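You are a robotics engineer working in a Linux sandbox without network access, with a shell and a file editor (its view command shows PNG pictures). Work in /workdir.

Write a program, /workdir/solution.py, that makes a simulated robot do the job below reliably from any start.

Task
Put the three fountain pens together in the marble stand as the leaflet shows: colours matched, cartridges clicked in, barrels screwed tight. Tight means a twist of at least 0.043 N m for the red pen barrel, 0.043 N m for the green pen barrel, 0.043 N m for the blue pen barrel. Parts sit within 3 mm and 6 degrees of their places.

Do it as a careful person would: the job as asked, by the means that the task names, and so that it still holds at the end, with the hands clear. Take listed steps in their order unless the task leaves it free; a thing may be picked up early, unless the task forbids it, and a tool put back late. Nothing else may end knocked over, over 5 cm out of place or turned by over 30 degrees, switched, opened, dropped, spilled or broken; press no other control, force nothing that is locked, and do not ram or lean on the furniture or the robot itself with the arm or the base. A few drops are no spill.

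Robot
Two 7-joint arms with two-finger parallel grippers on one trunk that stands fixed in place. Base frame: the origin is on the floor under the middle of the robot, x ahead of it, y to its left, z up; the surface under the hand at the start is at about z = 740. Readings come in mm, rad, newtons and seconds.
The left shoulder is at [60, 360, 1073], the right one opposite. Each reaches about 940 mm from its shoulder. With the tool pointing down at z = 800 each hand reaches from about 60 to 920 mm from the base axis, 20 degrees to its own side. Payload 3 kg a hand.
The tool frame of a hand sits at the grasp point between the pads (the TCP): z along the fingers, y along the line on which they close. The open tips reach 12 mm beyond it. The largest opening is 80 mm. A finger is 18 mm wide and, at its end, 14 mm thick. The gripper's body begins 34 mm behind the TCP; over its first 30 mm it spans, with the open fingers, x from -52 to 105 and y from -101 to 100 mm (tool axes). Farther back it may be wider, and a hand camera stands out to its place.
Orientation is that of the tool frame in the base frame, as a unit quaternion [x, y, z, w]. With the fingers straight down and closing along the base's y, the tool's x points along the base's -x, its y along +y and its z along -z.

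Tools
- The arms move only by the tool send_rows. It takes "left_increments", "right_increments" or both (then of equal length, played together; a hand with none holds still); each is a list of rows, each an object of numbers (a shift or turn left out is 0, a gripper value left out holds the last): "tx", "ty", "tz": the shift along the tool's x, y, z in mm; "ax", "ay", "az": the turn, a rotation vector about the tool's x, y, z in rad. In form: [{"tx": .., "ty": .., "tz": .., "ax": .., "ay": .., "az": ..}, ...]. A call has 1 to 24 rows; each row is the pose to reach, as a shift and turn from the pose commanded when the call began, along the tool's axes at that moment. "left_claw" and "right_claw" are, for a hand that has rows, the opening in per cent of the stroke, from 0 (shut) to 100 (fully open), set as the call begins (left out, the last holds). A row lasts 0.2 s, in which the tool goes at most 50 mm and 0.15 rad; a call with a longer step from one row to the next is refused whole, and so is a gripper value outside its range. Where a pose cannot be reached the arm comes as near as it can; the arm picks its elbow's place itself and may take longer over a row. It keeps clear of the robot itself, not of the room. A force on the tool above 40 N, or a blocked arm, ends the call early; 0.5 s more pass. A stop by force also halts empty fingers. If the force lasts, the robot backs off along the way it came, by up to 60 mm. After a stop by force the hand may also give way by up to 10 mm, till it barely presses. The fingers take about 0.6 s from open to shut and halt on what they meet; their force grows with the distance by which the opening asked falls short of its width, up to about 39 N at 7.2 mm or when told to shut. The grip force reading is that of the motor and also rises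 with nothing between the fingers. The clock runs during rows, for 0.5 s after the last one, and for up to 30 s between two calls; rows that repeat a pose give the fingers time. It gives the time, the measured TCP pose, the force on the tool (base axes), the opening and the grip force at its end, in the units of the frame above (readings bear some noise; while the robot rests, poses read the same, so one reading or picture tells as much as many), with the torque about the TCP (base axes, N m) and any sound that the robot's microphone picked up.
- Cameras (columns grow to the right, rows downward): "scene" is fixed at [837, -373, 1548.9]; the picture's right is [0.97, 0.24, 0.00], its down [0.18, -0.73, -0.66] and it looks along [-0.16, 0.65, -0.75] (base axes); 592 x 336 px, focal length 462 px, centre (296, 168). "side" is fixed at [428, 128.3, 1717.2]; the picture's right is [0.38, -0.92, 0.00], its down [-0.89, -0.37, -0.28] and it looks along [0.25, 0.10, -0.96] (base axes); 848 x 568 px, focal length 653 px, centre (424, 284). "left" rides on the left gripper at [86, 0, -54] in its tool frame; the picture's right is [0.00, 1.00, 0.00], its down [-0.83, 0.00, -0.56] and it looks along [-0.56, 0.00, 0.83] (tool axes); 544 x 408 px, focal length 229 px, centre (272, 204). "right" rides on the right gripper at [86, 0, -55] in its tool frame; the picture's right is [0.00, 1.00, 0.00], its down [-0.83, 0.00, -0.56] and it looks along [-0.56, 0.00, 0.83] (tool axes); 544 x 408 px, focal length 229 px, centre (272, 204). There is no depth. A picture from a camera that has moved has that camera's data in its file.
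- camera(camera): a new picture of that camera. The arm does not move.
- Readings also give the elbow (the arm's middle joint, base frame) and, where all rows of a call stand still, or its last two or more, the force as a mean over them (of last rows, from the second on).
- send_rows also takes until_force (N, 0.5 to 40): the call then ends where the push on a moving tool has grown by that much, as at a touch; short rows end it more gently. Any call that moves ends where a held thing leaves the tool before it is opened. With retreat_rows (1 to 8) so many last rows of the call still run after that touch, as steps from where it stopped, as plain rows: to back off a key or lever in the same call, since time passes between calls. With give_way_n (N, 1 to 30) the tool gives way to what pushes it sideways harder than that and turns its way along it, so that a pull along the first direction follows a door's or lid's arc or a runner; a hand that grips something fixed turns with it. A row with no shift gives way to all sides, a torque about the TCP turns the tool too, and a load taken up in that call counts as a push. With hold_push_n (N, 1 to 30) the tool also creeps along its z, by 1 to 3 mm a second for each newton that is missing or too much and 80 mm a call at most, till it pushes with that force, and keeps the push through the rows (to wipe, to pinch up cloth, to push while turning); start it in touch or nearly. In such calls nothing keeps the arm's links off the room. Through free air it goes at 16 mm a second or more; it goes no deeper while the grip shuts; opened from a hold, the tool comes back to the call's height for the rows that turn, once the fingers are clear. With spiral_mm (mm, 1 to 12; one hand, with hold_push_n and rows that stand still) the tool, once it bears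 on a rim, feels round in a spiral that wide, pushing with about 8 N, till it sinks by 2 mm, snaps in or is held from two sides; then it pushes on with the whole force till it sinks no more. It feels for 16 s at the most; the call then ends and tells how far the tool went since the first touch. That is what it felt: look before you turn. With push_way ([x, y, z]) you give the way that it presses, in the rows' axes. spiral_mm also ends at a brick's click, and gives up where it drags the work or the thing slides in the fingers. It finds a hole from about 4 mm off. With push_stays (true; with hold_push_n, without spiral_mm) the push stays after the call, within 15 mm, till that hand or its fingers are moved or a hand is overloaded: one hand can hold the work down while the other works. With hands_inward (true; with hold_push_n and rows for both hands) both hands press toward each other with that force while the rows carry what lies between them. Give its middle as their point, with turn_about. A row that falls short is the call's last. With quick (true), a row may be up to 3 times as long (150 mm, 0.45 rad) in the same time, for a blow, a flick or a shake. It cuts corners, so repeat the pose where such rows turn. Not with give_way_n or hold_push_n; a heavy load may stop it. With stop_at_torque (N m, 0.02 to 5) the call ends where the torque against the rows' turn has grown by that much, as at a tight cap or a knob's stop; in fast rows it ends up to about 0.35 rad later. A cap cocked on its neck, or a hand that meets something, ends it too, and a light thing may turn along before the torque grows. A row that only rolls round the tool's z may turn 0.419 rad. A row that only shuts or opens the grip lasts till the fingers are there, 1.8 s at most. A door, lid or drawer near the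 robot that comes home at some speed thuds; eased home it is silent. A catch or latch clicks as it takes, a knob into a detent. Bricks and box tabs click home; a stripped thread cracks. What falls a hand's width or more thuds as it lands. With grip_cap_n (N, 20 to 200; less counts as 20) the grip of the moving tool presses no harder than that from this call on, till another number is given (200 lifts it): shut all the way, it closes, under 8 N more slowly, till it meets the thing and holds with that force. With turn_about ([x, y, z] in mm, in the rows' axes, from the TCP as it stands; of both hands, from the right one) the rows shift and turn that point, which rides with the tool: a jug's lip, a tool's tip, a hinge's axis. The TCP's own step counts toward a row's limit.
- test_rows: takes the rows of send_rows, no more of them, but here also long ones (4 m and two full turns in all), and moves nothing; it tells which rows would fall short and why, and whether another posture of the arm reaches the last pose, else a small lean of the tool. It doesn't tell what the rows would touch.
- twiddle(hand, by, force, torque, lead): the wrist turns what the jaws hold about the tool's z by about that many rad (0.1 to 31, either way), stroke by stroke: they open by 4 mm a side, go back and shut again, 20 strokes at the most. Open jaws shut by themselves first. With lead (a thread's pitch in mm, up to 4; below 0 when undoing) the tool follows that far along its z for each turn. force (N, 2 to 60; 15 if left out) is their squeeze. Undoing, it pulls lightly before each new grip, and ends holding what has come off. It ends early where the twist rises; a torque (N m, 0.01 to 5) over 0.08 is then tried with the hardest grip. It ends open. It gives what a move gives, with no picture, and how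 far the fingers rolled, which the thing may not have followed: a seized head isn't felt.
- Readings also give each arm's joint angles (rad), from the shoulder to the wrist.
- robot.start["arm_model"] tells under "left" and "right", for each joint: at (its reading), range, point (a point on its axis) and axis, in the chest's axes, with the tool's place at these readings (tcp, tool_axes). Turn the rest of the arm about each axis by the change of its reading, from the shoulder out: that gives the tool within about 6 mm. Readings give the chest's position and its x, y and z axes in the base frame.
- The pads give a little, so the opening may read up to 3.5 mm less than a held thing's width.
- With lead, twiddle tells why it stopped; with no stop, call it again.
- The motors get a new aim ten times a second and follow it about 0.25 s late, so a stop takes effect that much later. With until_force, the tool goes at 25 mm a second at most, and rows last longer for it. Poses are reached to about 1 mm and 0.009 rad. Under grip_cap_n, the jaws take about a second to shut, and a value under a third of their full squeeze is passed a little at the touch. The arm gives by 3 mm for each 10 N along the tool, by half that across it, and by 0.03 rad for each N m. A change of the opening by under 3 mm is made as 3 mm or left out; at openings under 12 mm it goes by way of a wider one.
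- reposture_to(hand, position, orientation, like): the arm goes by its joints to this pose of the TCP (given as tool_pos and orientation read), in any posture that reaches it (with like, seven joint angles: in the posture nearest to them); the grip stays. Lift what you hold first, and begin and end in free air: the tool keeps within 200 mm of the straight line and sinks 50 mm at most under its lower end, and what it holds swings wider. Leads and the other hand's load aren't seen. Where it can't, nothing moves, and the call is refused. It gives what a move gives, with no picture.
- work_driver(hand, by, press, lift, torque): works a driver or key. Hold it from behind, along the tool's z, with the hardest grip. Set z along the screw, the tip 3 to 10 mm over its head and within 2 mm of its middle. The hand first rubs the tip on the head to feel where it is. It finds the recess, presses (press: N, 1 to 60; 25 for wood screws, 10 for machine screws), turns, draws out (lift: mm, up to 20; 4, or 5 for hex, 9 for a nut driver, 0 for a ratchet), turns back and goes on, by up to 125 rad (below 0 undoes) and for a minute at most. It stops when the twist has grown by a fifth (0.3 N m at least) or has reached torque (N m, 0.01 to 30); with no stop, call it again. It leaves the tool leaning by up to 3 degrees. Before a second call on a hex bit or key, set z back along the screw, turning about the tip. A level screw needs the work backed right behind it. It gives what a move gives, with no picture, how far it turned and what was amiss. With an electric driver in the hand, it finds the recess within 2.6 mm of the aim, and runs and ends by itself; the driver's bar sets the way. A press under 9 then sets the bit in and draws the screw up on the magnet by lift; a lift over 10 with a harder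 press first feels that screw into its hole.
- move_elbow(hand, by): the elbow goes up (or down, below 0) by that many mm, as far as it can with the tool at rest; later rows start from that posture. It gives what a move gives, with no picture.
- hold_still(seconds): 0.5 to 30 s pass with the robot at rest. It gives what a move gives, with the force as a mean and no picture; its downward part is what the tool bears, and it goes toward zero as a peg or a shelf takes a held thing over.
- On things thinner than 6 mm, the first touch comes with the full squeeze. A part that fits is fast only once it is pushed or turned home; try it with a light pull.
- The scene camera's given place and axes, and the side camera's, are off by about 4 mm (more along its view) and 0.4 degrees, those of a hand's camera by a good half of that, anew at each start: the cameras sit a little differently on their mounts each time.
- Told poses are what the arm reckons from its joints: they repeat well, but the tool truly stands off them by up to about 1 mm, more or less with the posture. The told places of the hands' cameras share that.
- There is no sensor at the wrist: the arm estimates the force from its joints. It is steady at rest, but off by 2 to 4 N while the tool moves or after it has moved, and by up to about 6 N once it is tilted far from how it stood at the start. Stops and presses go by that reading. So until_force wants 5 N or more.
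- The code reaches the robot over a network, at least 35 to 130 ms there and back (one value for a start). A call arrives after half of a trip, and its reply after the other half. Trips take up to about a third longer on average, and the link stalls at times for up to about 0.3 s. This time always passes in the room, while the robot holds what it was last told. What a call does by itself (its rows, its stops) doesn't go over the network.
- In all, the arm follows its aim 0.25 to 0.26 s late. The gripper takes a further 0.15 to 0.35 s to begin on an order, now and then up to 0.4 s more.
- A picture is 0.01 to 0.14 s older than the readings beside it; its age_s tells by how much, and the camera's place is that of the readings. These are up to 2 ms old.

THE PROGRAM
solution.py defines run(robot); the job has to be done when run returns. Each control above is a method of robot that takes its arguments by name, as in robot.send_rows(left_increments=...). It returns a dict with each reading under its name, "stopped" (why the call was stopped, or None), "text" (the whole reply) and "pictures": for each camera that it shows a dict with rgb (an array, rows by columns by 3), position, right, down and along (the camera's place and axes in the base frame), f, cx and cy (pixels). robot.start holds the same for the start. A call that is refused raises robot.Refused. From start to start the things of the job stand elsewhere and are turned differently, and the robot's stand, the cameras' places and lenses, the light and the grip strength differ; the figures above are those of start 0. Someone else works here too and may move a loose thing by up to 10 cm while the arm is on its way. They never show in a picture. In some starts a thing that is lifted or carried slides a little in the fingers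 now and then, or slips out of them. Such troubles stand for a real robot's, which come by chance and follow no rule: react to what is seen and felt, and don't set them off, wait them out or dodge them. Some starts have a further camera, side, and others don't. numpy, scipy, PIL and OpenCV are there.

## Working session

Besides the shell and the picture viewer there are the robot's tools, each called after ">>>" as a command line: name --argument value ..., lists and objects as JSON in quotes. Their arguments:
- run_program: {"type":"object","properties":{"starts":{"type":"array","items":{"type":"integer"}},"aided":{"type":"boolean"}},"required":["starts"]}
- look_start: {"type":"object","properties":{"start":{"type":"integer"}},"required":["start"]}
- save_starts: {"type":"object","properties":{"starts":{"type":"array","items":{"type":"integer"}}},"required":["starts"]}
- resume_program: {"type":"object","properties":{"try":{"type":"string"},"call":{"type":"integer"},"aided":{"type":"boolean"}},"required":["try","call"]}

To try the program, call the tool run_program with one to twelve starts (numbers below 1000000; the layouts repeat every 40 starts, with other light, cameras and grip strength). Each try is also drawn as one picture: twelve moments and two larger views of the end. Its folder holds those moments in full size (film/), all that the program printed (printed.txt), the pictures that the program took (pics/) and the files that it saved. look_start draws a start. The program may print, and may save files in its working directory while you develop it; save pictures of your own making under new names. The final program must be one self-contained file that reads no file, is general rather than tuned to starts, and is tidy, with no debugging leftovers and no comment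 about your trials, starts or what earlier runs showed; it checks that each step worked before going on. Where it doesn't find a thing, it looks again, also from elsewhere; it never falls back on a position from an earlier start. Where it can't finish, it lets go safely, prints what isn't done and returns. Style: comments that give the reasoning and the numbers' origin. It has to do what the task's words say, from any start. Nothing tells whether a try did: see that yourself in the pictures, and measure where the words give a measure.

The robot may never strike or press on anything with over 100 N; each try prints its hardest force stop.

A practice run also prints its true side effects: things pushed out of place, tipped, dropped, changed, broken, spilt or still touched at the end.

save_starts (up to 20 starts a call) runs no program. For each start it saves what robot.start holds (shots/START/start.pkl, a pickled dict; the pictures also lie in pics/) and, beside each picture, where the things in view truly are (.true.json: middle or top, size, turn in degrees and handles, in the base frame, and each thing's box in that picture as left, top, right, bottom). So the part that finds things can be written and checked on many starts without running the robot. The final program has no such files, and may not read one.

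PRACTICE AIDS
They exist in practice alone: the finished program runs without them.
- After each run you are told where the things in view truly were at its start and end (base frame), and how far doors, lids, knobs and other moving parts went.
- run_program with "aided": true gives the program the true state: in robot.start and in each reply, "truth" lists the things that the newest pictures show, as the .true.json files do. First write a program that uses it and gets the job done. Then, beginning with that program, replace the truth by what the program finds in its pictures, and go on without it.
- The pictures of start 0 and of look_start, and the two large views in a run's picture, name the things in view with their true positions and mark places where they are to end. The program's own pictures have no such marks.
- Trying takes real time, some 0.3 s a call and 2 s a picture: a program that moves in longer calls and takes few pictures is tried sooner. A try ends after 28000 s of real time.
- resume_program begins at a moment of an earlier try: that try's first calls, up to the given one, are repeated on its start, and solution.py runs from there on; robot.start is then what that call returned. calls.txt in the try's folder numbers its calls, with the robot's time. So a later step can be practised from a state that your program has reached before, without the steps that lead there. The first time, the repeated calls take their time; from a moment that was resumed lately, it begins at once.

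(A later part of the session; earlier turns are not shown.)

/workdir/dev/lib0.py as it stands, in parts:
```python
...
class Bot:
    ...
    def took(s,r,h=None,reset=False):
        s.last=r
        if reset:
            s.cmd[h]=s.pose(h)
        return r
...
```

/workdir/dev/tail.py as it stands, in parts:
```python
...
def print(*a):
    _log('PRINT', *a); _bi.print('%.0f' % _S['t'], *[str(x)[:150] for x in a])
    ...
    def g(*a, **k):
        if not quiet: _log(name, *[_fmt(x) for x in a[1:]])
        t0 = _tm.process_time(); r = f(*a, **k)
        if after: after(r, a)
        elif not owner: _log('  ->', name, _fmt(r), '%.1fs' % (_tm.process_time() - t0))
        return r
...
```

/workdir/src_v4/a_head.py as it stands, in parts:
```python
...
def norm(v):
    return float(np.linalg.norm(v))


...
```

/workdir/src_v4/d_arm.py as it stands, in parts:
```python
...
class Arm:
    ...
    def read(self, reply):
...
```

```bash
cd /workdir; for d in runs/033_*; do echo -n "${d#*start}: "; python3 - $d <<'EOF'
import sys,re,numpy as np
L=open(sys.argv[1]+'/log.txt').read().split('\n'); out=[]; took=None; n=0
f=lambda l:[np.array(x.split(),float) for x in re.findall(r'\[([^]]*)\]',l)[:2]]
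for l in L:
    if '  took' in l: took=f(l); n=0
    if '  hold' in l:
        n+=1
        if n==2:
            h=f(l); out.append('%s%.1f,%.1f%s'%(l.split()[4][0],*(h[0]-took[0])[[0,2]],'T%.0f'%(np.linalg.norm(h[1]-took[1])*.57) if np.linalg.norm(h[1]-took[1])>4 else ''))
print(*out)
EOF
done; grep -n "took\|  hold\|mouth\|insert\|confirm.*cartr\|first touch\|PRINT\|confirm.*section" runs/033_start1020/log.txt | awk -F: '$1>225 && $1<480' | cut -c1-200
```

```text
1007: s0.5,-0.6 s0.6,0.5 s0.1,-0.1 c-0.4,0.2 c-0.4,0.9 c-0.5,1.1 b-0.6,0.1 b-0.2,1.3 b-0.4,0.3
1009: s-1.3,-2.2 s-1.2,-3.6 s0.8,0.6 c-0.3,0.1 c-0.6,1.3 c-0.3,1.0 b-0.6,1.5 b0.0,0.0 b0.5,-0.1
1015: s0.0,0.3 s-0.2,0.3 s0.1,-0.2 c-0.2,1.5 c-1.1,1.0 c-0.1,1.3 b-0.2,1.3 b-0.7,0.9 b0.3,-0.1
1016: s0.4,-0.1 s0.8,1.2 c-0.7,0.5 c-0.5,0.2 b0.0,0.1 b-0.4,0.4
1017: s0.6,0.1 s-0.4,-1.4 s-0.1,-0.6 c-0.3,1.0 c-0.5,0.6 c-0.4,0.7 b0.1,0.9 b0.5,0.3 b-0.3,0.9
1018: s0.3,-0.2 s-0.4,-1.3 s0.1,-0.3 c-0.3,1.2 c0.3,1.6 c-0.6,1.4 b-0.2,0.0 b0.3,0.7 b0.7,0.6
1019: s0.3,0.4 s-0.4,-1.1 s-0.6,-1.4 c-0.3,0.9 c-0.6,1.0 c-0.5,1.4 b0.1,0.1 b0.0,0.2 b-0.3,0.3
1020: s-0.1,-0.4 s-0.6,-0.5 s0.2,0.5 c-0.6,1.5 c-0.8,1.2 c-0.2,1.1 b-0.5,0.1 b-0.6,0.8 b0.0,0.5
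1021: s0.0,-0.8 s0.4,-1.0 s-0.1,-0.2 c0.0,1.8 c-0.2,0.5 c0.0,1.3 b0.1,2.3 b1.0,-0.5 b0.6,-0.1
1022: s0.3,1.1 s-0.3,0.5 s0.0,0.4 c-0.3,1.4 c-0.7,1.3 c0.9,2.2 b-0.2,0.6 b-0.2,0.4 b0.0,0.4
1023: s-0.4,-1.2 s0.0,1.1 s0.2,1.4 c-0.6,0.4 c-0.6,0.4 c-0.7,1.3 b0.1,0.1 b-0.2,0.2 b-1.1,0.2
1035: s-0.8,-1.3 s0.1,0.8 s0.3,0.8 c-0.7,0.7 c-0.9,0.8 c-0.8,1.3 b0.0,-1.0 b-0.3,0.3 b-0.5,0.8
226: 270.2 #149   hold blue cartridge@[ 4.3  0.  28.5]/[-20.  -0. -98.] agree 0.94 
227: 270.2 #149   confirm OK blue section@[782.6 170.3 796.7]/[ -0.   1. 100.] moved [-0.  -0.1 -0.2] a 0.40 l 1.00 
228: 270.2 #149   mouth [782.4 170.5 827.9] off [ -0.2   0.1 -18. ]
239: 283.3 #157   confirm OK blue cartridge@[783.  170.6 845. ]/[  1.   0. 100.] moved [ 0.5  0.1 -0.8] a 0.92 l 1.00 
245: 289.2 #160   confirm OK green cartridge@[605.8  88.  775.5]/[ -0.   0. 100.] moved [-2.8 -0.7  0. ] a 1.00 l 0.90 
248: 293.6 #162   confirm OK green cartridge@[607.9  88.2 774.8]/[ -0.   0. 100.] moved [2.1 0.2 0.1] a 1.00 l 1.00 
251: 296.6 #164   took green cartridge@[ 4.5  0.  26.8]/[-21.  -0. -98.]
253: 299.0 #165 insert left hand [785.2 238.4 872.8] z[ 21.   0. -98.] x[-98.   0. -21.]
257: 302.4 #168   hold green cartridge@[ 3.8 -0.1 27.8]/[-20.   0. -98.] agree 0.97 
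258: 302.4 #168   confirm OK green section@[786.9 238.5 797.1]/[  0.   0. 100.] moved [0.  0.  0.1] a 0.22 l 0.96 
259: 302.4 #168   mouth [787.  238.5 828. ] off [  0.1   0.  -18. ]
262: 306.5 #170   hold green cartridge@[ 3.7 -0.1 28. ]/[-20.   0. -98.] agree 0.95 
263: 306.5 #170   confirm OK green section@[787.  238.1 796.9]/[  0.  -0. 100.] moved [-0.  -0.2  0. ] a 0.25 l 1.00 
264: 306.5 #170   mouth [787.  238.1 827.9] off [ -0.   -0.2 -18. ]
266: 326.3 #172       l send [2, 8.0, 3] [783.3 236.4 883.9] z[ 21.  -0. -98.] x[-98.  -1. -21.] F [ 1.9  0.7 10.3] Mz 0.03 w 6.2 elb 290.8 q4 1.61 the left tool went since the first touch: [-2.0, -1.
267: 326.3 #172 PRINT the green cartridge came to rest 10 mm above its seat
291: 339.9 #185 insert left hand [786.2 238.9 873.9] z[ 21.   0. -98.] x[-98.   0. -21.]
294: 344.6 #187   hold green cartridge@[ 5.2 -0.  27.9]/[-21.   0. -98.] agree 0.95 
295: 344.6 #187   confirm OK green section@[787.2 238.3 796.9]/[ -1.   0. 100.] moved [-0.   0.  -0.3] a 0.22 l 0.95 
296: 344.6 #187   mouth [787.  238.5 828.3] off [ -0.2   0.2 -18. ]
299: 347.9 #189   hold green cartridge@[ 5.  -0.  27.3]/[-21.  -0. -98.] agree 0.89 
300: 347.9 #189   confirm OK green section@[786.8 238.1 796.7]/[ -0.   1. 100.] moved [-0.  -0.2 -0.1] a 0.33 l 1.00 
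301: 347.9 #189   mouth [786.7 238.2 827.8] off [ -0.1  -0.  -18. ]
303: 367.9 #191       l send [2, 8.0, 3] [787.6 239.4 883.8] z[ 22.  -1. -98.] x[-98.   2. -22.] F [-0.7  0.5  9.8] Mz -0.08 w 6.2 elb 289.9 q4 1.61 the left tool went since the first touch: [1.1, 1.8
304: 367.9 #191 PRINT the green cartridge came to rest 10 mm above its seat
328: 382.9 #204 insert left hand [786.4 238.9 873.9] z[ 21.   0. -98.] x[-98.   0. -21.]
331: 387.3 #206   hold green cartridge@[ 7.6 -0.1 25.5]/[-35.   0. -94.] agree 0.99 
332: 387.3 #206   confirm OK green section@[786.6 238.4 797.3]/[ -0.   1. 100.] moved [-0.   0.  -0.1] a 0.22 l 0.97 
333: 387.3 #206   mouth [786.6 238.6 828.4] off [ -0.1   0.2 -18. ]
336: 390.6 #208   hold green cartridge@[ 7.3 -0.2 26.2]/[-33.   0. -94.] agree 0.96 
337: 390.6 #208   confirm OK green section@[786.9 238.5 796.8]/[ -0.   0. 100.] moved [ 0.   0.  -0.2] a 0.48 l 1.00 
338: 390.6 #208   mouth [786.8 238.6 827.9] off [ -0.    0.1 -18. ]
340: 397.5 #210       l send [2, 8.0, 3] [787.3 240.3 873.3] z[ 34.  -1. -94.] x[-94.  -0. -34.] F [-2.1 -0.1  5.3] Mz 0.04 w 6.2 elb 291.9 q4 1.71 the left tool went since the first touch: [2.1, 1.1,
350: 406.5 #217   confirm OK green cartridge@[787.7 238.7 844.8]/[  2.   0. 100.] moved [ 0.9  0.3 -1. ] a 0.96 l 1.00 
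356: 411.9 #220   confirm OK red cartridge@[628.4 133.9 775.7]/[ -0.  -0. 100.] moved [-1.4  0.2 -0. ] a 1.00 l 0.95 
359: 416.4 #222   confirm OK red cartridge@[629.4 132.9 774.9]/[  0.   0. 100.] moved [ 1.1 -1.   0.1] a 0.84 l 1.00 
362: 419.4 #224   took red cartridge@[ 4.7 -0.  26.7]/[-20.   0. -98.]
364: 421.6 #225 insert left hand [789.9 306.4 872.9] z[ 20.   0. -98.] x[-98.   0. -20.]
368: 424.1 #228   hold red cartridge@[ 4.9  0.  26.6]/[-21.  -0. -98.] agree 1.00 
369: 424.1 #228   confirm OK red section@[791.2 306.3 797.2]/[  0.  -0. 100.] moved [ 0.  -0.   0.1] a 0.22 l 0.92 
370: 424.1 #228   mouth [791.3 306.2 828. ] off [  0.1  -0.  -18. ]
373: 427.5 #230   hold red cartridge@[ 4.5 -0.  27.8]/[-20.  -0. -98.] agree 0.93 
374: 427.5 #230   confirm OK red section@[790.9 306.  796.9]/[ -0.  -0. 100.] moved [-0.  -0.2 -0.2] a 0.42 l 1.00 
375: 427.5 #230   mouth [790.8 305.9 828.2] off [ -0.1  -0.3 -18. ]
377: 447.3 #232       l send [2, 8.0, 3] [789.9 308.7 884.2] z[ 21.  -1. -98.] x[-98.   2. -21.] F [-1.2 -1.3  7.7] Mz -0.01 w 6.2 elb 320.0 q4 1.62 the left tool went since the first touch: [-0.4, 2.
378: 447.3 #232 PRINT the red cartridge came to rest 10 mm above its seat
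402: 461.7 #245 insert left hand [791.  307.  873.5] z[ 20.   0. -98.] x[-98.   0. -20.]
405: 466.3 #247   hold red cartridge@[ 6.3 -0.1 25.9]/[-28.   0. -96.] agree 0.97 
406: 466.3 #247   confirm OK red section@[791.1 306.7 797.8]/[  2.  -0. 100.] moved [ 0.1 -0.   0.9] a 0.25 l 0.93 
407: 466.3 #247   mouth [791.7 306.7 828. ] off [  0.7  -0.  -18. ]
410: 469.7 #249   hold red cartridge@[ 5.3 -0.1 27.2]/[-21.   0. -98.] agree 0.86 
411: 469.7 #249   confirm OK red section@[791.  306.3 797.1]/[  0.  -1. 100.] moved [ 0.  -0.3  0.2] a 0.52 l 1.00 
412: 469.7 #249   mouth [791.  306.1 827.9] off [  0.1  -0.4 -18. ]
414: 489.4 #251       l send [2, 8.0, 3] [788.6 307.  883.6] z[ 21.  -1. -98.] x[-98.   1. -21.] F [-0.4 -1.7  8.7] Mz 0.02 w 6.2 elb 319.0 q4 1.64 the left tool went since the first touch: [-1.9, 0.6
415: 489.4 #251 PRINT the red cartridge came to rest 10 mm above its seat
439: 503.6 #264 insert left hand [790.4 307.  874.2] z[ 20.   0. -98.] x[-98.   0. -20.]
442: 507.7 #266   hold red cartridge@[ 7.7 -0.1 25.3]/[-34.   0. -94.] agree 0.99 
443: 507.7 #266   confirm OK red section@[791.3 306.3 797.9]/[  1.  -0. 100.] moved [ 0.  -0.   0.4] a 0.22 l 0.89 
444: 507.7 #266   mouth [791.6 306.2 828.5] off [  0.3  -0.1 -18. ]
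447: 511.1 #268   hold red cartridge@[ 7.6 -0.1 25.8]/[-33.   0. -94.] agree 0.96 
448: 511.1 #268   confirm OK red section@[790.9 306.4 796.9]/[ -0.   0. 100.] moved [-0.  -0.  -0.3] a 0.57 l 1.00 
449: 511.1 #268   mouth [790.8 306.5 828.2] off [ -0.1   0.  -18. ]
451: 517.4 #270       l send [2, 8.0, 3] [791.1 306.9 873.2] z[ 33.  -0. -94.] x[-94.  -0. -33.] F [0.  1.8 2.8] Mz -0.03 w 6.2 elb 315.1 q4 1.72 the left tool went since the first touch: [1.7, 0.5, -
461: 526.8 #277   confirm OK red cartridge@[792.  306.6 845.2]/[  2.  -0. 100.] moved [ 0.9  0.1 -0.9] a 0.92 l 0.99 
473: 538.7 #284   took blue barrel@[-0.5  0.  28.5]/[   0.   -0. -100.]
475: 540.7 #285 insert left hand [782.5 170.8 891.6] z[  -0.    0. -100.] x[-100.    0.    0.]
478: 542.4 #287   hold blue barrel@[-1.2  0.1 28.7]/[   0.   -0. -100.] agree 0.79 
479: 542.4 #287   confirm OK blue cartridge@[783.1 170.2 845.7]/[  0.   0. 100.] moved [ 0.2  0.1 -0.2] a 0.97 l 0.97 
```

```bash
cd /workdir; cat > dev/ins.py <<'EOF'
import sys,re,numpy as np
# height of the TCP at the first touch and after the spiral, for each insertion
for d in sys.argv[1:]:
    L=open(d+'/log.txt').read().split('\n'); out=[]
    for i,l in enumerate(L):
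        if '  mouth' in l and i+1<len(L) and 'stopped' in L[i+1]+L[i+2] and ' 8.0]' in L[i+1] and 'look' not in L[i+2]:
            h=[x for x in L[:i] if '  hold' in x][-1]; g=lambda s:[np.array(x.split(),float) for x in re.findall(r'\[([-0-9. ]{12,})\]',s)]
            kind=h.split()[4].split('@')[0]; hp,ha=g(h)[:2]
            def z(s):
                p,zz,xx=g(s)[:3]; return p[2]+hp[0]*xx[2]/100+hp[2]*zz[2]/100
            m=g(l); seat=m[0][2]-m[1][2]; j=i+1
            if 'stopped' not in L[j]: j+=1
            s='%s%.1f'%(kind[0],z(L[j])-seat)
            if 'first touch' in L[j+1]: s+='>%.1f'%(z(L[j+1])-seat)
            out.append(s)
    print(d.split('start')[1],*out)
EOF
python3 dev/ins.py runs/033_*; grep -n -B2 -A4 "first touch" runs/033_start1009/log.txt | cut -c1-330
```

```text
706- 910.8 #498   mouth [ 726.9 -210.8  876.6] off [-0.5  0.9 13. ]
707- 916.6 #499       r send [24, 8.0] [ 728.8 -211.6  900.5] z[   1.    1. -100.] x[-100.   -0.   -1.] F [-1.2 -0.4  2.1] Mz -0.09 w 14.0 elb -286.8 q4 1.66 stopped in row 24 (right hand): the force on the tool changed by as much as was asked; the commanded pose now lies on the row's line, as far
708: 934.3 #500       r send [2, 8.0, 3] [ 729.3 -212.8  890.9] z[   1.    1. -100.] x[-100.    1.   -1.] F [-1.6  3.2  7. ] Mz -0.18 w 14.0 elb -287.8 q4 1.66 the right tool went since the first touch: [1.8, -1.5, -0.6]
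709- 934.3 #500 let_go right hand [barrel, blue]
710- 935.9 #501       r send [1, 32.5] [ 729.1 -213.   890.8] z[   1.    1. -100.] x[-100.    1.   -1.] F [0.2 0.1 0.2] Mz -0.21 w 25.9 elb -289.0 q4 1.66
711- 936.8 #502       r send [2] [ 728.8 -213.8  935. ] z[   0.    1. -100.] x[-100.    0.   -0.] F [ 2.1 -0.8  0.4] Mz -0.19 w 25.9 elb -292.9 q4 1.64
712- 936.8 #503    look right v77Traceback (most recent call last):
  File "/workdir/dev/ins.py", line 11, in <module>
    m=g(l); seat=m[0][2]-m[1][2]; j=i+1
                         ~^^^
IndexError: list index out of range
```

```bash
cd /workdir; ls; wc -l src/*; cat src/a_head.py src/b_kit.py
```

```text
dev
final.py
final_v4.py
pics
runs
shots
solution.py
src
src_v1
src_v2
src_v3
src_v4
start0
  107 src/a_head.py
  147 src/b_kit.py
  226 src/c_vision.py
  257 src/d_arm.py
  311 src/e_scene.py
  480 src/f_job.py
 1528 total
"""Assembles three fountain pens in their marble stand, in the leaflet's order.

All lengths are mm, angles rad, forces N, in the robot's base frame unless said otherwise.
"""
import collections
import copy
import itertools
import re

import cv2
import numpy as np
from scipy.spatial.transform import Rotation

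X, Y, UP = np.eye(3)
DEGREE = np.pi / 180
TABLE = 740.0                       # height of the work surface, from the task


class Trouble(Exception):
    """A step did not work out; the text says what was seen or felt."""


# ---------------------------------------------------------------------------------------------
# Geometry

def turn(vector):
    return Rotation.from_rotvec(vector).as_matrix()


def turn_of(matrix):
    return Rotation.from_matrix(matrix).as_rotvec()


def norm(v):
    return float(np.linalg.norm(v))


def unit(v):
    return v / np.linalg.norm(v, axis=-1, keepdims=True)


def level(v):
    return v * [1, 1, 0]


def bearing(v):
    return np.arctan2(v[1], v[0])


def frame(z, x):
    """The axes with this z, and with x as near to the given one as can be."""
    z = unit(np.asarray(z, float))
    x = unit(x - z * (z @ x))
    return np.array([x, np.cross(z, x), z]).T


class Pose:
    """A place and three axes (the columns). a @ b is b, given in a's axes, in the outer ones."""

    def __init__(self, place, axes):
        self.place, self.axes = np.array(place, float), np.array(axes, float)

    def __matmul__(self, other):
        return other.put(self.carry(other.place), self.axes @ other.axes)

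    def put(self, place, axes):
        twin = copy.copy(self)
        twin.place, twin.axes = place, axes
        return twin

    def shifted(self, shift):
        return self.put(self.place + shift, self.axes)

    def inverse(self):
        return Pose(-self.place @ self.axes, self.axes.T)

    def carry(self, points):
        return self.place + points @ self.axes.T

    def local(self, points):
        return (points - self.place) @ self.axes

    @property
    def axis(self):
        return self.axes[:, 2]

    def at(self, along):
        return self.place + along * self.axis


def upright(place, spin=0.0):
    return Pose(place, turn(spin * UP))


class Hull:
    """The convex outline, seen from above, of some places: how far they reach in 24 directions."""
    WAYS = turn(np.outer(np.arange(24) * np.pi / 12, UP)) @ X

    def __init__(self, places):
        reach = np.asarray(places) @ self.WAYS.T
        self.bounds = reach.max(0)
        self.middle = self.bounds @ self.WAYS / 12

    def excess(self, points):
        return (points @ self.WAYS.T - self.bounds).max(-1)


# ---------------------------------------------------------------------------------------------
# The kit. Every part is round, so it is given by its radius along its axis. The axis runs from
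# the nib's end to the barrel's, and 0 is the part's middle.

COLOURS = ('red', 'green', 'blue')              # the sockets' order along the stand's x
KINDS = ('section', 'cartridge', 'barrel')      # the leaflet's order
HALF_LENGTH = {'section': 31.0, 'cartridge': 30.0, 'barrel': 44.0}
RADIUS = {'section': 7.5, 'cartridge': 3.5, 'barrel': 7.5}
# The coloured stretch of each part, as (place on the axis, radius). Only this is looked for:
# gold, black and white change too much with the light and with what lies behind them.
PAINT = {
    'section': [(-10.5, 4.5), (5.0, 5.8), (5.0, 7.3), (16.4, 7.3)],
    'cartridge': [(-22.0, 3.45), (29.3, 3.45), (29.3, 0.0)],
    'barrel': [(-44.0, 7.25), (15.0, 7.25), (31.0, 6.75), (44.2, 5.3)],
    'ring': [(0.0, 16.7), (1.0, 16.7), (8.0, 0.0)],
}
SOCKET_PITCH = 68.0
RING_HEIGHT = TABLE + 22.5          # the coloured rings lie on the marble
RIM_HEIGHT = TABLE + 62.0           # top of the brass sockets
RACK_HEIGHT = TABLE + 21.0          # cartridges stand 16 deep in it, barrels on pegs on it
# Height of each part's middle as it is laid out, and when it has been set into its pen.
LAID_OUT = {'section': TABLE + 21.3, 'cartridge': RACK_HEIGHT + 14.0, 'barrel': RACK_HEIGHT + 44.0}
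SEATED = {'section': RIM_HEIGHT - 5.0, 'cartridge': RIM_HEIGHT + 44.0, 'barrel': RIM_HEIGHT + 61.0}
THREAD_TURNS, THREAD_PITCH = 4.0, 0.75          # from resting on the thread to the barrel's stop


def outline(profile, eye, spacing, sunk=False):
    """Points on the edge of a round coloured shape seen from eye, both in the shape's axes, and
    beside each point one a little along the edge and one a little inside the colour."""
    across = max(np.hypot(eye[0], eye[1]), 1e-6)

    def point(s, r, phi):
        phi = phi + bearing(eye)
        return np.stack(np.broadcast_arrays(r * np.cos(phi), r * np.sin(phi), s), -1)

    # Each band of the surface faces the eye within an angle +-seen around the eye's bearing.
    bands = list(zip(profile, profile[1:]))
    seen = [np.arccos(np.clip((r0 * (s1 - s0) + (r1 - r0) * (eye[2] - s0))
                              / max(across * (s1 - s0), 1e-9), -1, 1))
            for (s0, r0), (s1, r1) in bands]
    edge, along, inside = [], [], []
    for i, ((s0, r0), (s1, r1)) in enumerate(bands):
        if 0 < seen[i] < np.pi:     # the band's two flanks
            count = max(2, int((s1 - s0) / spacing))
            t = (np.arange(count) + 0.5) / count
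            for phi in (seen[i], -seen[i]):
                s, r = s0 + t * (s1 - s0), r0 + t * (r1 - r0)
                edge.append(point(s, r, phi))
                along.append(point(s + 0.01 * (s1 - s0), r + 0.01 * (r1 - r0), phi))
                inside.append(point(s, r, 0.7 * phi))
    for i, (s, r) in enumerate(profile):    # the arcs where a band in sight meets one that isn't
        below, above = ([0.0] + seen)[i], (seen + [0.0])[i]
        low, high = sorted((below, above))
        count = int(r * (high - low) / spacing + 0.5)
        # The colour goes on beyond a step, and beyond a lower end that is seen from below or in a hole.
        step = sum(s == other for other, radius in profile if radius) > 1 or (i == 0 and (sunk or eye[2] < s))
        if count and not step:
            s_in, r_in = profile[i - 1 if below > above else i + 1]
            for side in (1, -1):
                phi = side * (low + (high - low) * (np.arange(count) + 0.5) / count)
                edge.append(point(s, r, phi))
                along.append(point(s, r, phi + 0.02))
                inside.append(point(s + 0.05 * (s_in - s), r + 0.05 * (r_in - r), phi))
    if not edge:
        return np.zeros((3, 0, 3))
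    return np.array([np.concatenate(part) for part in (edge, along, inside)])


class Thing(Pose):
    """A part or the stand: its middle, its axes (z is its own axis) and its coloured shapes."""

    def __init__(self, kind, colour, place, axes, sunk=0.0, pivot=0.0):
        super().__init__(place, axes)
        self.kind, self.colour = kind, colour
        self.sunk = sunk            # so much of its lower end is hidden in a hole
        self.pivot = pivot          # the place on its axis that it would tilt about
        self.fallen = False         # then its height and tilt are not known beforehand

    def __str__(self):
        return f'{self.colour} {self.kind}' if self.colour else self.kind

    @property
    def name(self):
        return self.kind, self.colour

    @property
    def stands(self):
        return self.axis[2] > 0.9

    def moved(self, step):
        """A copy that is shifted by step[:3] and turned by step[3:], along its own axes."""
        axes = self.axes @ turn(step[3:])
        return self.put(self.carry(step[:3] + self.pivot * UP) - self.pivot * axes[:, 2], axes)

    def shapes(self):
        """(colour, offset, profile) of each coloured shape."""
        if self.kind == 'stand':
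            return [(c, X * SOCKET_PITCH * (i - 1), PAINT['ring']) for i, c in enumerate(COLOURS)]
        low = self.sunk - HALF_LENGTH[self.kind]
        profile = PAINT[self.kind]
        first = max(i for i, (s, _) in enumerate(profile) if i == 0 or s <= low)
        start = (max(low, profile[first][0]), profile[first][1])
        return [(self.colour, np.zeros(3), [start] + profile[first + 1:])]

    def outlines(self, eye, spacing):
        """(colour, outline) of each of its shapes. eye and the outlines are in its own axes."""
        return [(colour, outline(profile, eye - offset, spacing, self.sunk > 0) + offset)
                for colour, offset, profile in self.shapes()]

    def balls(self):
        """Rows of (x, y, z, radius) that fill the thing, for keeping clear of it."""
        if self.kind == 'stand':    # a slab of 200 by 60 with three tubes of 16 across
            local = [(x, y, 0, 0) for x in range(-100, 101, 10) for y in range(-30, 31, 10)]
            local += [(SOCKET_PITCH * i, 0, RIM_HEIGHT - RING_HEIGHT - z, 8)
                      for i in (-1, 0, 1) for z in range(7, 40, 6)]
        else:
            radius = RADIUS[self.kind]
            end = HALF_LENGTH[self.kind] - radius
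            local = [(0, 0, s, radius) for s in np.linspace(-end, end, 13)]
            if self.kind == 'section':      # only its step is that thick
                local = [(0, 0, s, radius if 8 < s < 16 else 4.0 + 2.0 * (s > -12)) for s in range(-27, 26, 4)]
        local = np.array(local, float)
        return np.column_stack([self.carry(local[:, :3]), local[:, 3]])


def laid_out(kind, colour, spin=0.0):
    """A part as it lies in the tray or stands in the rack, yet without its place on the table."""
    if kind == 'section':
        return Thing(kind, colour, LAID_OUT[kind] * UP, frame(turn(spin * UP) @ X, UP))
    sunk = max(RACK_HEIGHT - LAID_OUT[kind] + HALF_LENGTH[kind], 0.0)
    return Thing(kind, colour, LAID_OUT[kind] * UP, np.eye(3), sunk)


def fallen(kind, colour, support, spin):
    """A part that lies on something of that height, yet without its place on the table."""
    part = Thing(kind, colour, (support + RADIUS[kind]) * UP, frame(turn(spin * UP) @ X, UP))
    part.fallen = True
    return part


def seated(stand, kind, colour):
    """A part in its pen. The section is loose in its socket, so the pen tilts about the rim."""
    middle = stand.carry(X * SOCKET_PITCH * (COLOURS.index(colour) - 1)) + (SEATED[kind] - RING_HEIGHT) * UP
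    sunk = {'section': 36.0, 'cartridge': 12.0, 'barrel': 0.0}[kind]
    return Thing(kind, colour, middle, np.eye(3), sunk, RIM_HEIGHT - SEATED[kind])
```

```bash
cd /workdir; cat src/c_vision.py
```

```text
# ---------------------------------------------------------------------------------------------
# Seeing

FIXED = 1e-6                        # leeway of a number that is not to be fitted
# A hand camera's error, from the task: about 2.3 mm, more of it along the view, and 0.25 degrees.
MOUNT_LEEWAY = np.array([1.6, 1.6, 3.2, 0.004, 0.004, 0.004])


def sample(image, pixels):
    """The image's values at these points (pixel i has its middle at i + 0.5), 0 outside it."""
    flat = (pixels.reshape(-1, 2) - 0.5).astype(np.float32)
    rows = -(-len(flat) // 1024)    # cv2.remap takes maps of under 32768 a side
    grid = np.resize(flat, (rows, 1024, 2))
    values = cv2.remap(image, grid, None, cv2.INTER_LINEAR)
    return values.reshape(rows * 1024, -1)[:len(flat)].reshape(pixels.shape[:-1] + image.shape[2:])


def camera_pose(picture):
    return Pose(picture['position'], np.transpose([picture[k] for k in ('right', 'down', 'along')]))


class View:
    """One picture. mount is the camera's shift and turn off its told pose, in its own axes;
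    it is shared by all pictures of that camera, so a calibration corrects earlier ones too.
    blinds holds the corners of boxes that block the sight."""

    def __init__(self, picture, told, mount, blinds=()):
        self.told, self.mount = told, mount
        self.focal = picture['f']
        self.centre = np.array([picture['cx'], picture['cy']])
        self.rgb = np.asarray(picture['rgb'], np.float32)
        # Ratios of the channels don't depend on brightness. Table, wood, marble and brass all
        # lie near ln(R/G) + ln(B/G) = 0 with R >= G >= B; each tint runs from 0 at that band's
        # edge to 1 at the paint's own ratio. Adding 8 grey levels quiets the grain in the dark.
        log = np.log(cv2.GaussianBlur(self.rgb, (0, 0), 0.6) + 8.0)
        r, b = log[..., 0] - log[..., 1], log[..., 2] - log[..., 1]
        self.tint = {'red': np.clip((np.minimum(r + b, r) - 0.22) / 0.4, 0, 1),
                     'green': np.clip(np.minimum(-r, -b) / 0.35, 0, 1),
                     'blue': np.clip((np.minimum(b, b - r) - 0.02) / 0.3, 0, 1),
                     'black': -log[..., 1]}
        self.free = np.pad(np.ones(np.subtract(r.shape, 8), np.float32), 4)
        for corners in blinds:
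            cv2.fillConvexPoly(self.free, cv2.convexHull(self.project(corners).astype(np.int32)), 0)

    def pose(self, step=np.zeros(6)):
        mount = self.mount + step
        return self.told @ Pose(mount[:3], turn(mount[3:]))

    def project(self, points, step=np.zeros(6)):
        local = self.pose(step).local(points)
        return self.centre + self.focal * local[..., :2] / np.maximum(local[..., 2:], 1e-3)

    def shows(self, pixels):
        return sample(self.free, pixels) > 0.99


class Pads(Pose):
    """The black rubber pads of a hand, with a view of them. They lie as near to its camera as a
    held part does, and their place is known, so they tell where the camera sits."""
    # A pad's corners as the camera sees them, in tool axes with y counted from the pad's face.
    CORNERS = np.array([(9.6, 1.5, 8.9), (9.6, 9.0, 8.9), (9.6, 9.0, -5.0), (-9.6, 9.0, -5.0), (-9.6, 1.5, -5.0)])

    def __init__(self, tool, opening, view):
        super().__init__(tool.place, tool.axes)
        self.view = view
        starts, ends = self.CORNERS[:-1] + opening / 2 * Y, self.CORNERS[1:] + opening / 2 * Y
        edge = starts + np.linspace(0.2, 0.8, 10)[:, None, None] * (ends - starts)
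        one = np.reshape([edge, edge + 0.01 * (ends - starts), 0.9 * edge + 0.1 * starts.mean(0)], (3, -1, 3))
        self.outline = np.concatenate([one, one * [1, -1, 1]], axis=1)

    def outlines(self, eye, spacing):
        return [('black', self.outline)]

    def guess_mount(self):
        """Shifts the camera so that the pads are darkest inside their outline and lightest around it."""
        view = self.view
        view.mount[:] = 0
        edge, _, inside = self.carry(self.outline)
        shifts = np.array(list(itertools.product(np.arange(-4, 4.1, 0.5), repeat=3))) * MOUNT_LEEWAY[:3]
        inner, outer = (sample(view.tint['black'], view.project(points - (shifts @ view.told.axes.T)[:, None]))
                        for points in (inside, 2 * edge - inside))
        view.mount[:3] = shifts[np.argmax((inner - outer).sum(1))]


class Edges:
    """Where a view shows the edge of a thing's colour, searched across the expected outline."""

    def __init__(self, thing, view, reach):
        self.view = view
        eye = thing.local(view.pose().place)
        spacing = max(1.0, 1.5 * norm(eye) / view.focal)
        offsets = np.arange(-reach - 2.0, reach + 2.1, 0.5)
        points, normals, found, self.expected = [], [], [], 0
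        for colour, local in thing.outlines(eye, spacing):
            if not local.size:
                continue
            edge, along, inside = view.project(thing.carry(local))
            keep = view.shows(edge) & (np.abs(along - edge).sum(1) > 1e-6)
            if not keep.any():
                continue
            self.expected += keep.sum()
            edge, tangent = edge[keep], unit((along - edge)[keep])
            normal = tangent[:, ::-1] * [1, -1]
            normal *= np.where(((edge - inside[keep]) * normal).sum(1) < 0, -1, 1)[:, None]
            # The colour ends where the tint drops most, the nearer place winning a tie.
            tint = sample(view.tint[colour], edge[:, None] + offsets[:, None] * normal[:, None])
            drop = tint[:, :-8] - tint[:, 8:]
            steep = tint[:, 3:-5] - tint[:, 5:-3]
            best = np.argmax(drop + steep - 0.3 * np.abs(offsets[4:-4]) / reach, axis=1)
            good = drop[np.arange(len(best)), best] > 0.3
            rough = edge + offsets[4:-4][best, None] * normal
            # The tint's edge shifts with the background's brightness. The half-way mix of the
            # two sides' colours doesn't, and the sum of the mix across the edge gives its place.
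            cut = sample(view.rgb, rough[:, None] + np.linspace(-2.5, 2.5, 11)[:, None] * normal[:, None])
            inner, outer = cut[:, :2].mean(1), cut[:, -2:].mean(1)
            contrast = inner - outer
            mix = ((cut - outer[:, None]) * contrast[:, None]).sum(2) / ((contrast ** 2).sum(1)[:, None] + 1)
            shift = 0.5 * np.clip(mix[:, 2:-2], 0, 1).sum(1) - 1.75
            points.append(local[0][keep][good])
            normals.append(normal[good])
            found.append((rough + shift[:, None] * normal)[good])
        self.points, self.normals, self.found = (
            np.concatenate(a) if a else np.zeros((0, n))
            for a, n in ((points, 3), (normals, 2), (found, 2)))

    def misses(self, thing, camera_step=np.zeros(6)):
        """How many pixels the thing's outline lies outside each edge that was found."""
        pixels = self.view.project(thing.carry(self.points), camera_step)
        return ((pixels - self.found) * self.normals).sum(1)


def agreement(thing, views):
    """The share of the thing's outline that the views show within a pixel of where it should be."""
    edges = [Edges(thing, view, 2.0) for view in views]
    hits = sum((np.abs(e.misses(thing)) < 1.0).sum() for e in edges)
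    return hits / max(sum(e.expected for e in edges), 20)


def fit(thing, leeway, views, reaches=(7.0, 4.0, 2.0, 2.0), pads=None):
    """Moves the thing till its outline lies on the edges in the views. The leeway holds the likely
    error of each of the six numbers of Thing.moved. Given the Pads of the views' hand, it fits
    the camera's mount as well."""
    leeway = np.concatenate([leeway, MOUNT_LEEWAY])
    step = np.concatenate([np.zeros(6), views[0].mount])
    free = np.arange(12 if pads else 6)
    nudges = np.diag(([0.05] * 3 + [5e-4] * 3) * 2)[free]

    def misses(nudge):
        now = thing.moved(step[:6] + nudge[:6])
        return np.concatenate([e.misses(now, nudge[6:]) for e in edges] + [e.misses(pads, nudge[6:]) for e in fixed])

    for reach in reaches:
        edges = [Edges(thing.moved(step[:6]), view, reach) for view in views]
        fixed = [Edges(pads, pads.view, reach)] if pads else []
        for _ in range(3):
            miss = misses(np.zeros(12))
            slope = np.array([(misses(nudge) - miss) / nudge.sum() for nudge in nudges])
            # Cauchy weights shed hidden and wrong edges. Neighbouring edge points err alike,
            # so each counts as if it were off by 1.5 pixels.
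            weighted = slope / (1 + (miss / (0.3 * reach)) ** 2) / 1.5 ** 2
            prior = np.diag(leeway[free] ** -2.0)
            change = np.zeros(12)
            change[free] = -np.linalg.solve(prior + weighted @ slope.T, prior @ step[free] + weighted @ miss)
            step += change
            views[0].mount += change[6:]
    return thing.moved(step[:6])


def likeness(thing, places, views):
    """For each of the places: how much more the thing's colour shows inside its outline than
    beside it if it stood there. It is the mean over the views that show the place, of which
    there must be two if there are two views."""
    scores, shown = [], []
    for view in views:
        inner, outer = [], []
        for colour, offset, profile in thing.shapes():
            middles = places + thing.axes @ offset
            (s0, r0), (s1, _) = profile[0], profile[-1]
            if thing.kind == 'stand':
                around = np.array([turn(UP * a)[:, 0] for a in np.arange(8) * np.pi / 4])
                inside, beside = (middles[:, None] + r * around for r in (r0 - 3.0, r0 + 5.0))
            else:
                along = np.array([*np.linspace(s0 + 2, s1 - 2, 6), s0 - 9, s1 + 9])
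                core = middles[:, None] + along[:, None] * thing.axis
                aside = unit(np.cross(thing.axis, core - view.pose().place) + 1e-9)
                front = core + r0 * np.cross(thing.axis, aside)
                inside, ends = front[:, :6], np.stack([front[:, 6], core[:, 7]], axis=1)
                aside = aside[:, :6] * (RADIUS[thing.kind] + 3.0)
                beside = np.concatenate([core[:, :6] + aside, core[:, :6] - aside, ends, ends], axis=1)
            inner.append(sample(view.tint[colour], view.project(inside)).mean(1))
            outer.append(sample(view.tint[colour], view.project(beside)).mean(1))
        scores.append(np.mean(inner, 0) - np.mean(outer, 0) - np.std(inner, 0))
        shown.append(view.shows(view.project(places)))
    count = np.sum(shown, axis=0)
    return np.sum(np.multiply(scores, shown), axis=0) / np.maximum(count, 1) * (count >= min(2, len(views)))


def search(poses, views, middle, span, count=6):
    """The likeliest few places, within span of middle, for a thing in one of these poses.
    Each pose is a Thing at the right height. Drawings on the leaflet fall away where there
    are two views, as they don't lie at that height in both."""
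    steps = np.arange(-span, span, 2.5)
    grid = np.stack(np.meshgrid(steps + middle[0], steps + middle[1], [0.0]), -1).reshape(-1, 3)
    colour, _, profile = poses[0].shapes()[len(poses[0].shapes()) // 2]
    near = [cv2.dilate(view.tint[colour], np.ones((15, 15) if poses[0].kind == 'stand' else (3, 3)))
            for view in views]
    core = (profile[0][0] + profile[-1][0]) / 2
    found, spots = [], {}
    for pose in poses:
        height = round(pose.at(core)[2], 1)
        if height not in spots:     # only where the middle of its colour falls on that colour
            hits = sum(sample(image, view.project(grid + height * UP)) > 0.5
                       for image, view in zip(near, views))
            spots[height] = grid[hits >= min(2, len(views))] + height * UP
        if len(spots[height]):
            places = spots[height] - core * pose.axis
            score = likeness(pose, places, views)
            found += [(score[i], pose, places[i]) for i in np.argsort(-score)[:40] if score[i] > 0.2]
    best = []
    for score, pose, place in sorted(found, key=lambda item: -item[0]):
        if len(best) < count and all(norm(place - b.place) > 8 or pose.axis @ b.axis < 0 for b in best):
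            best.append(pose.put(place, pose.axes))
    return best
```

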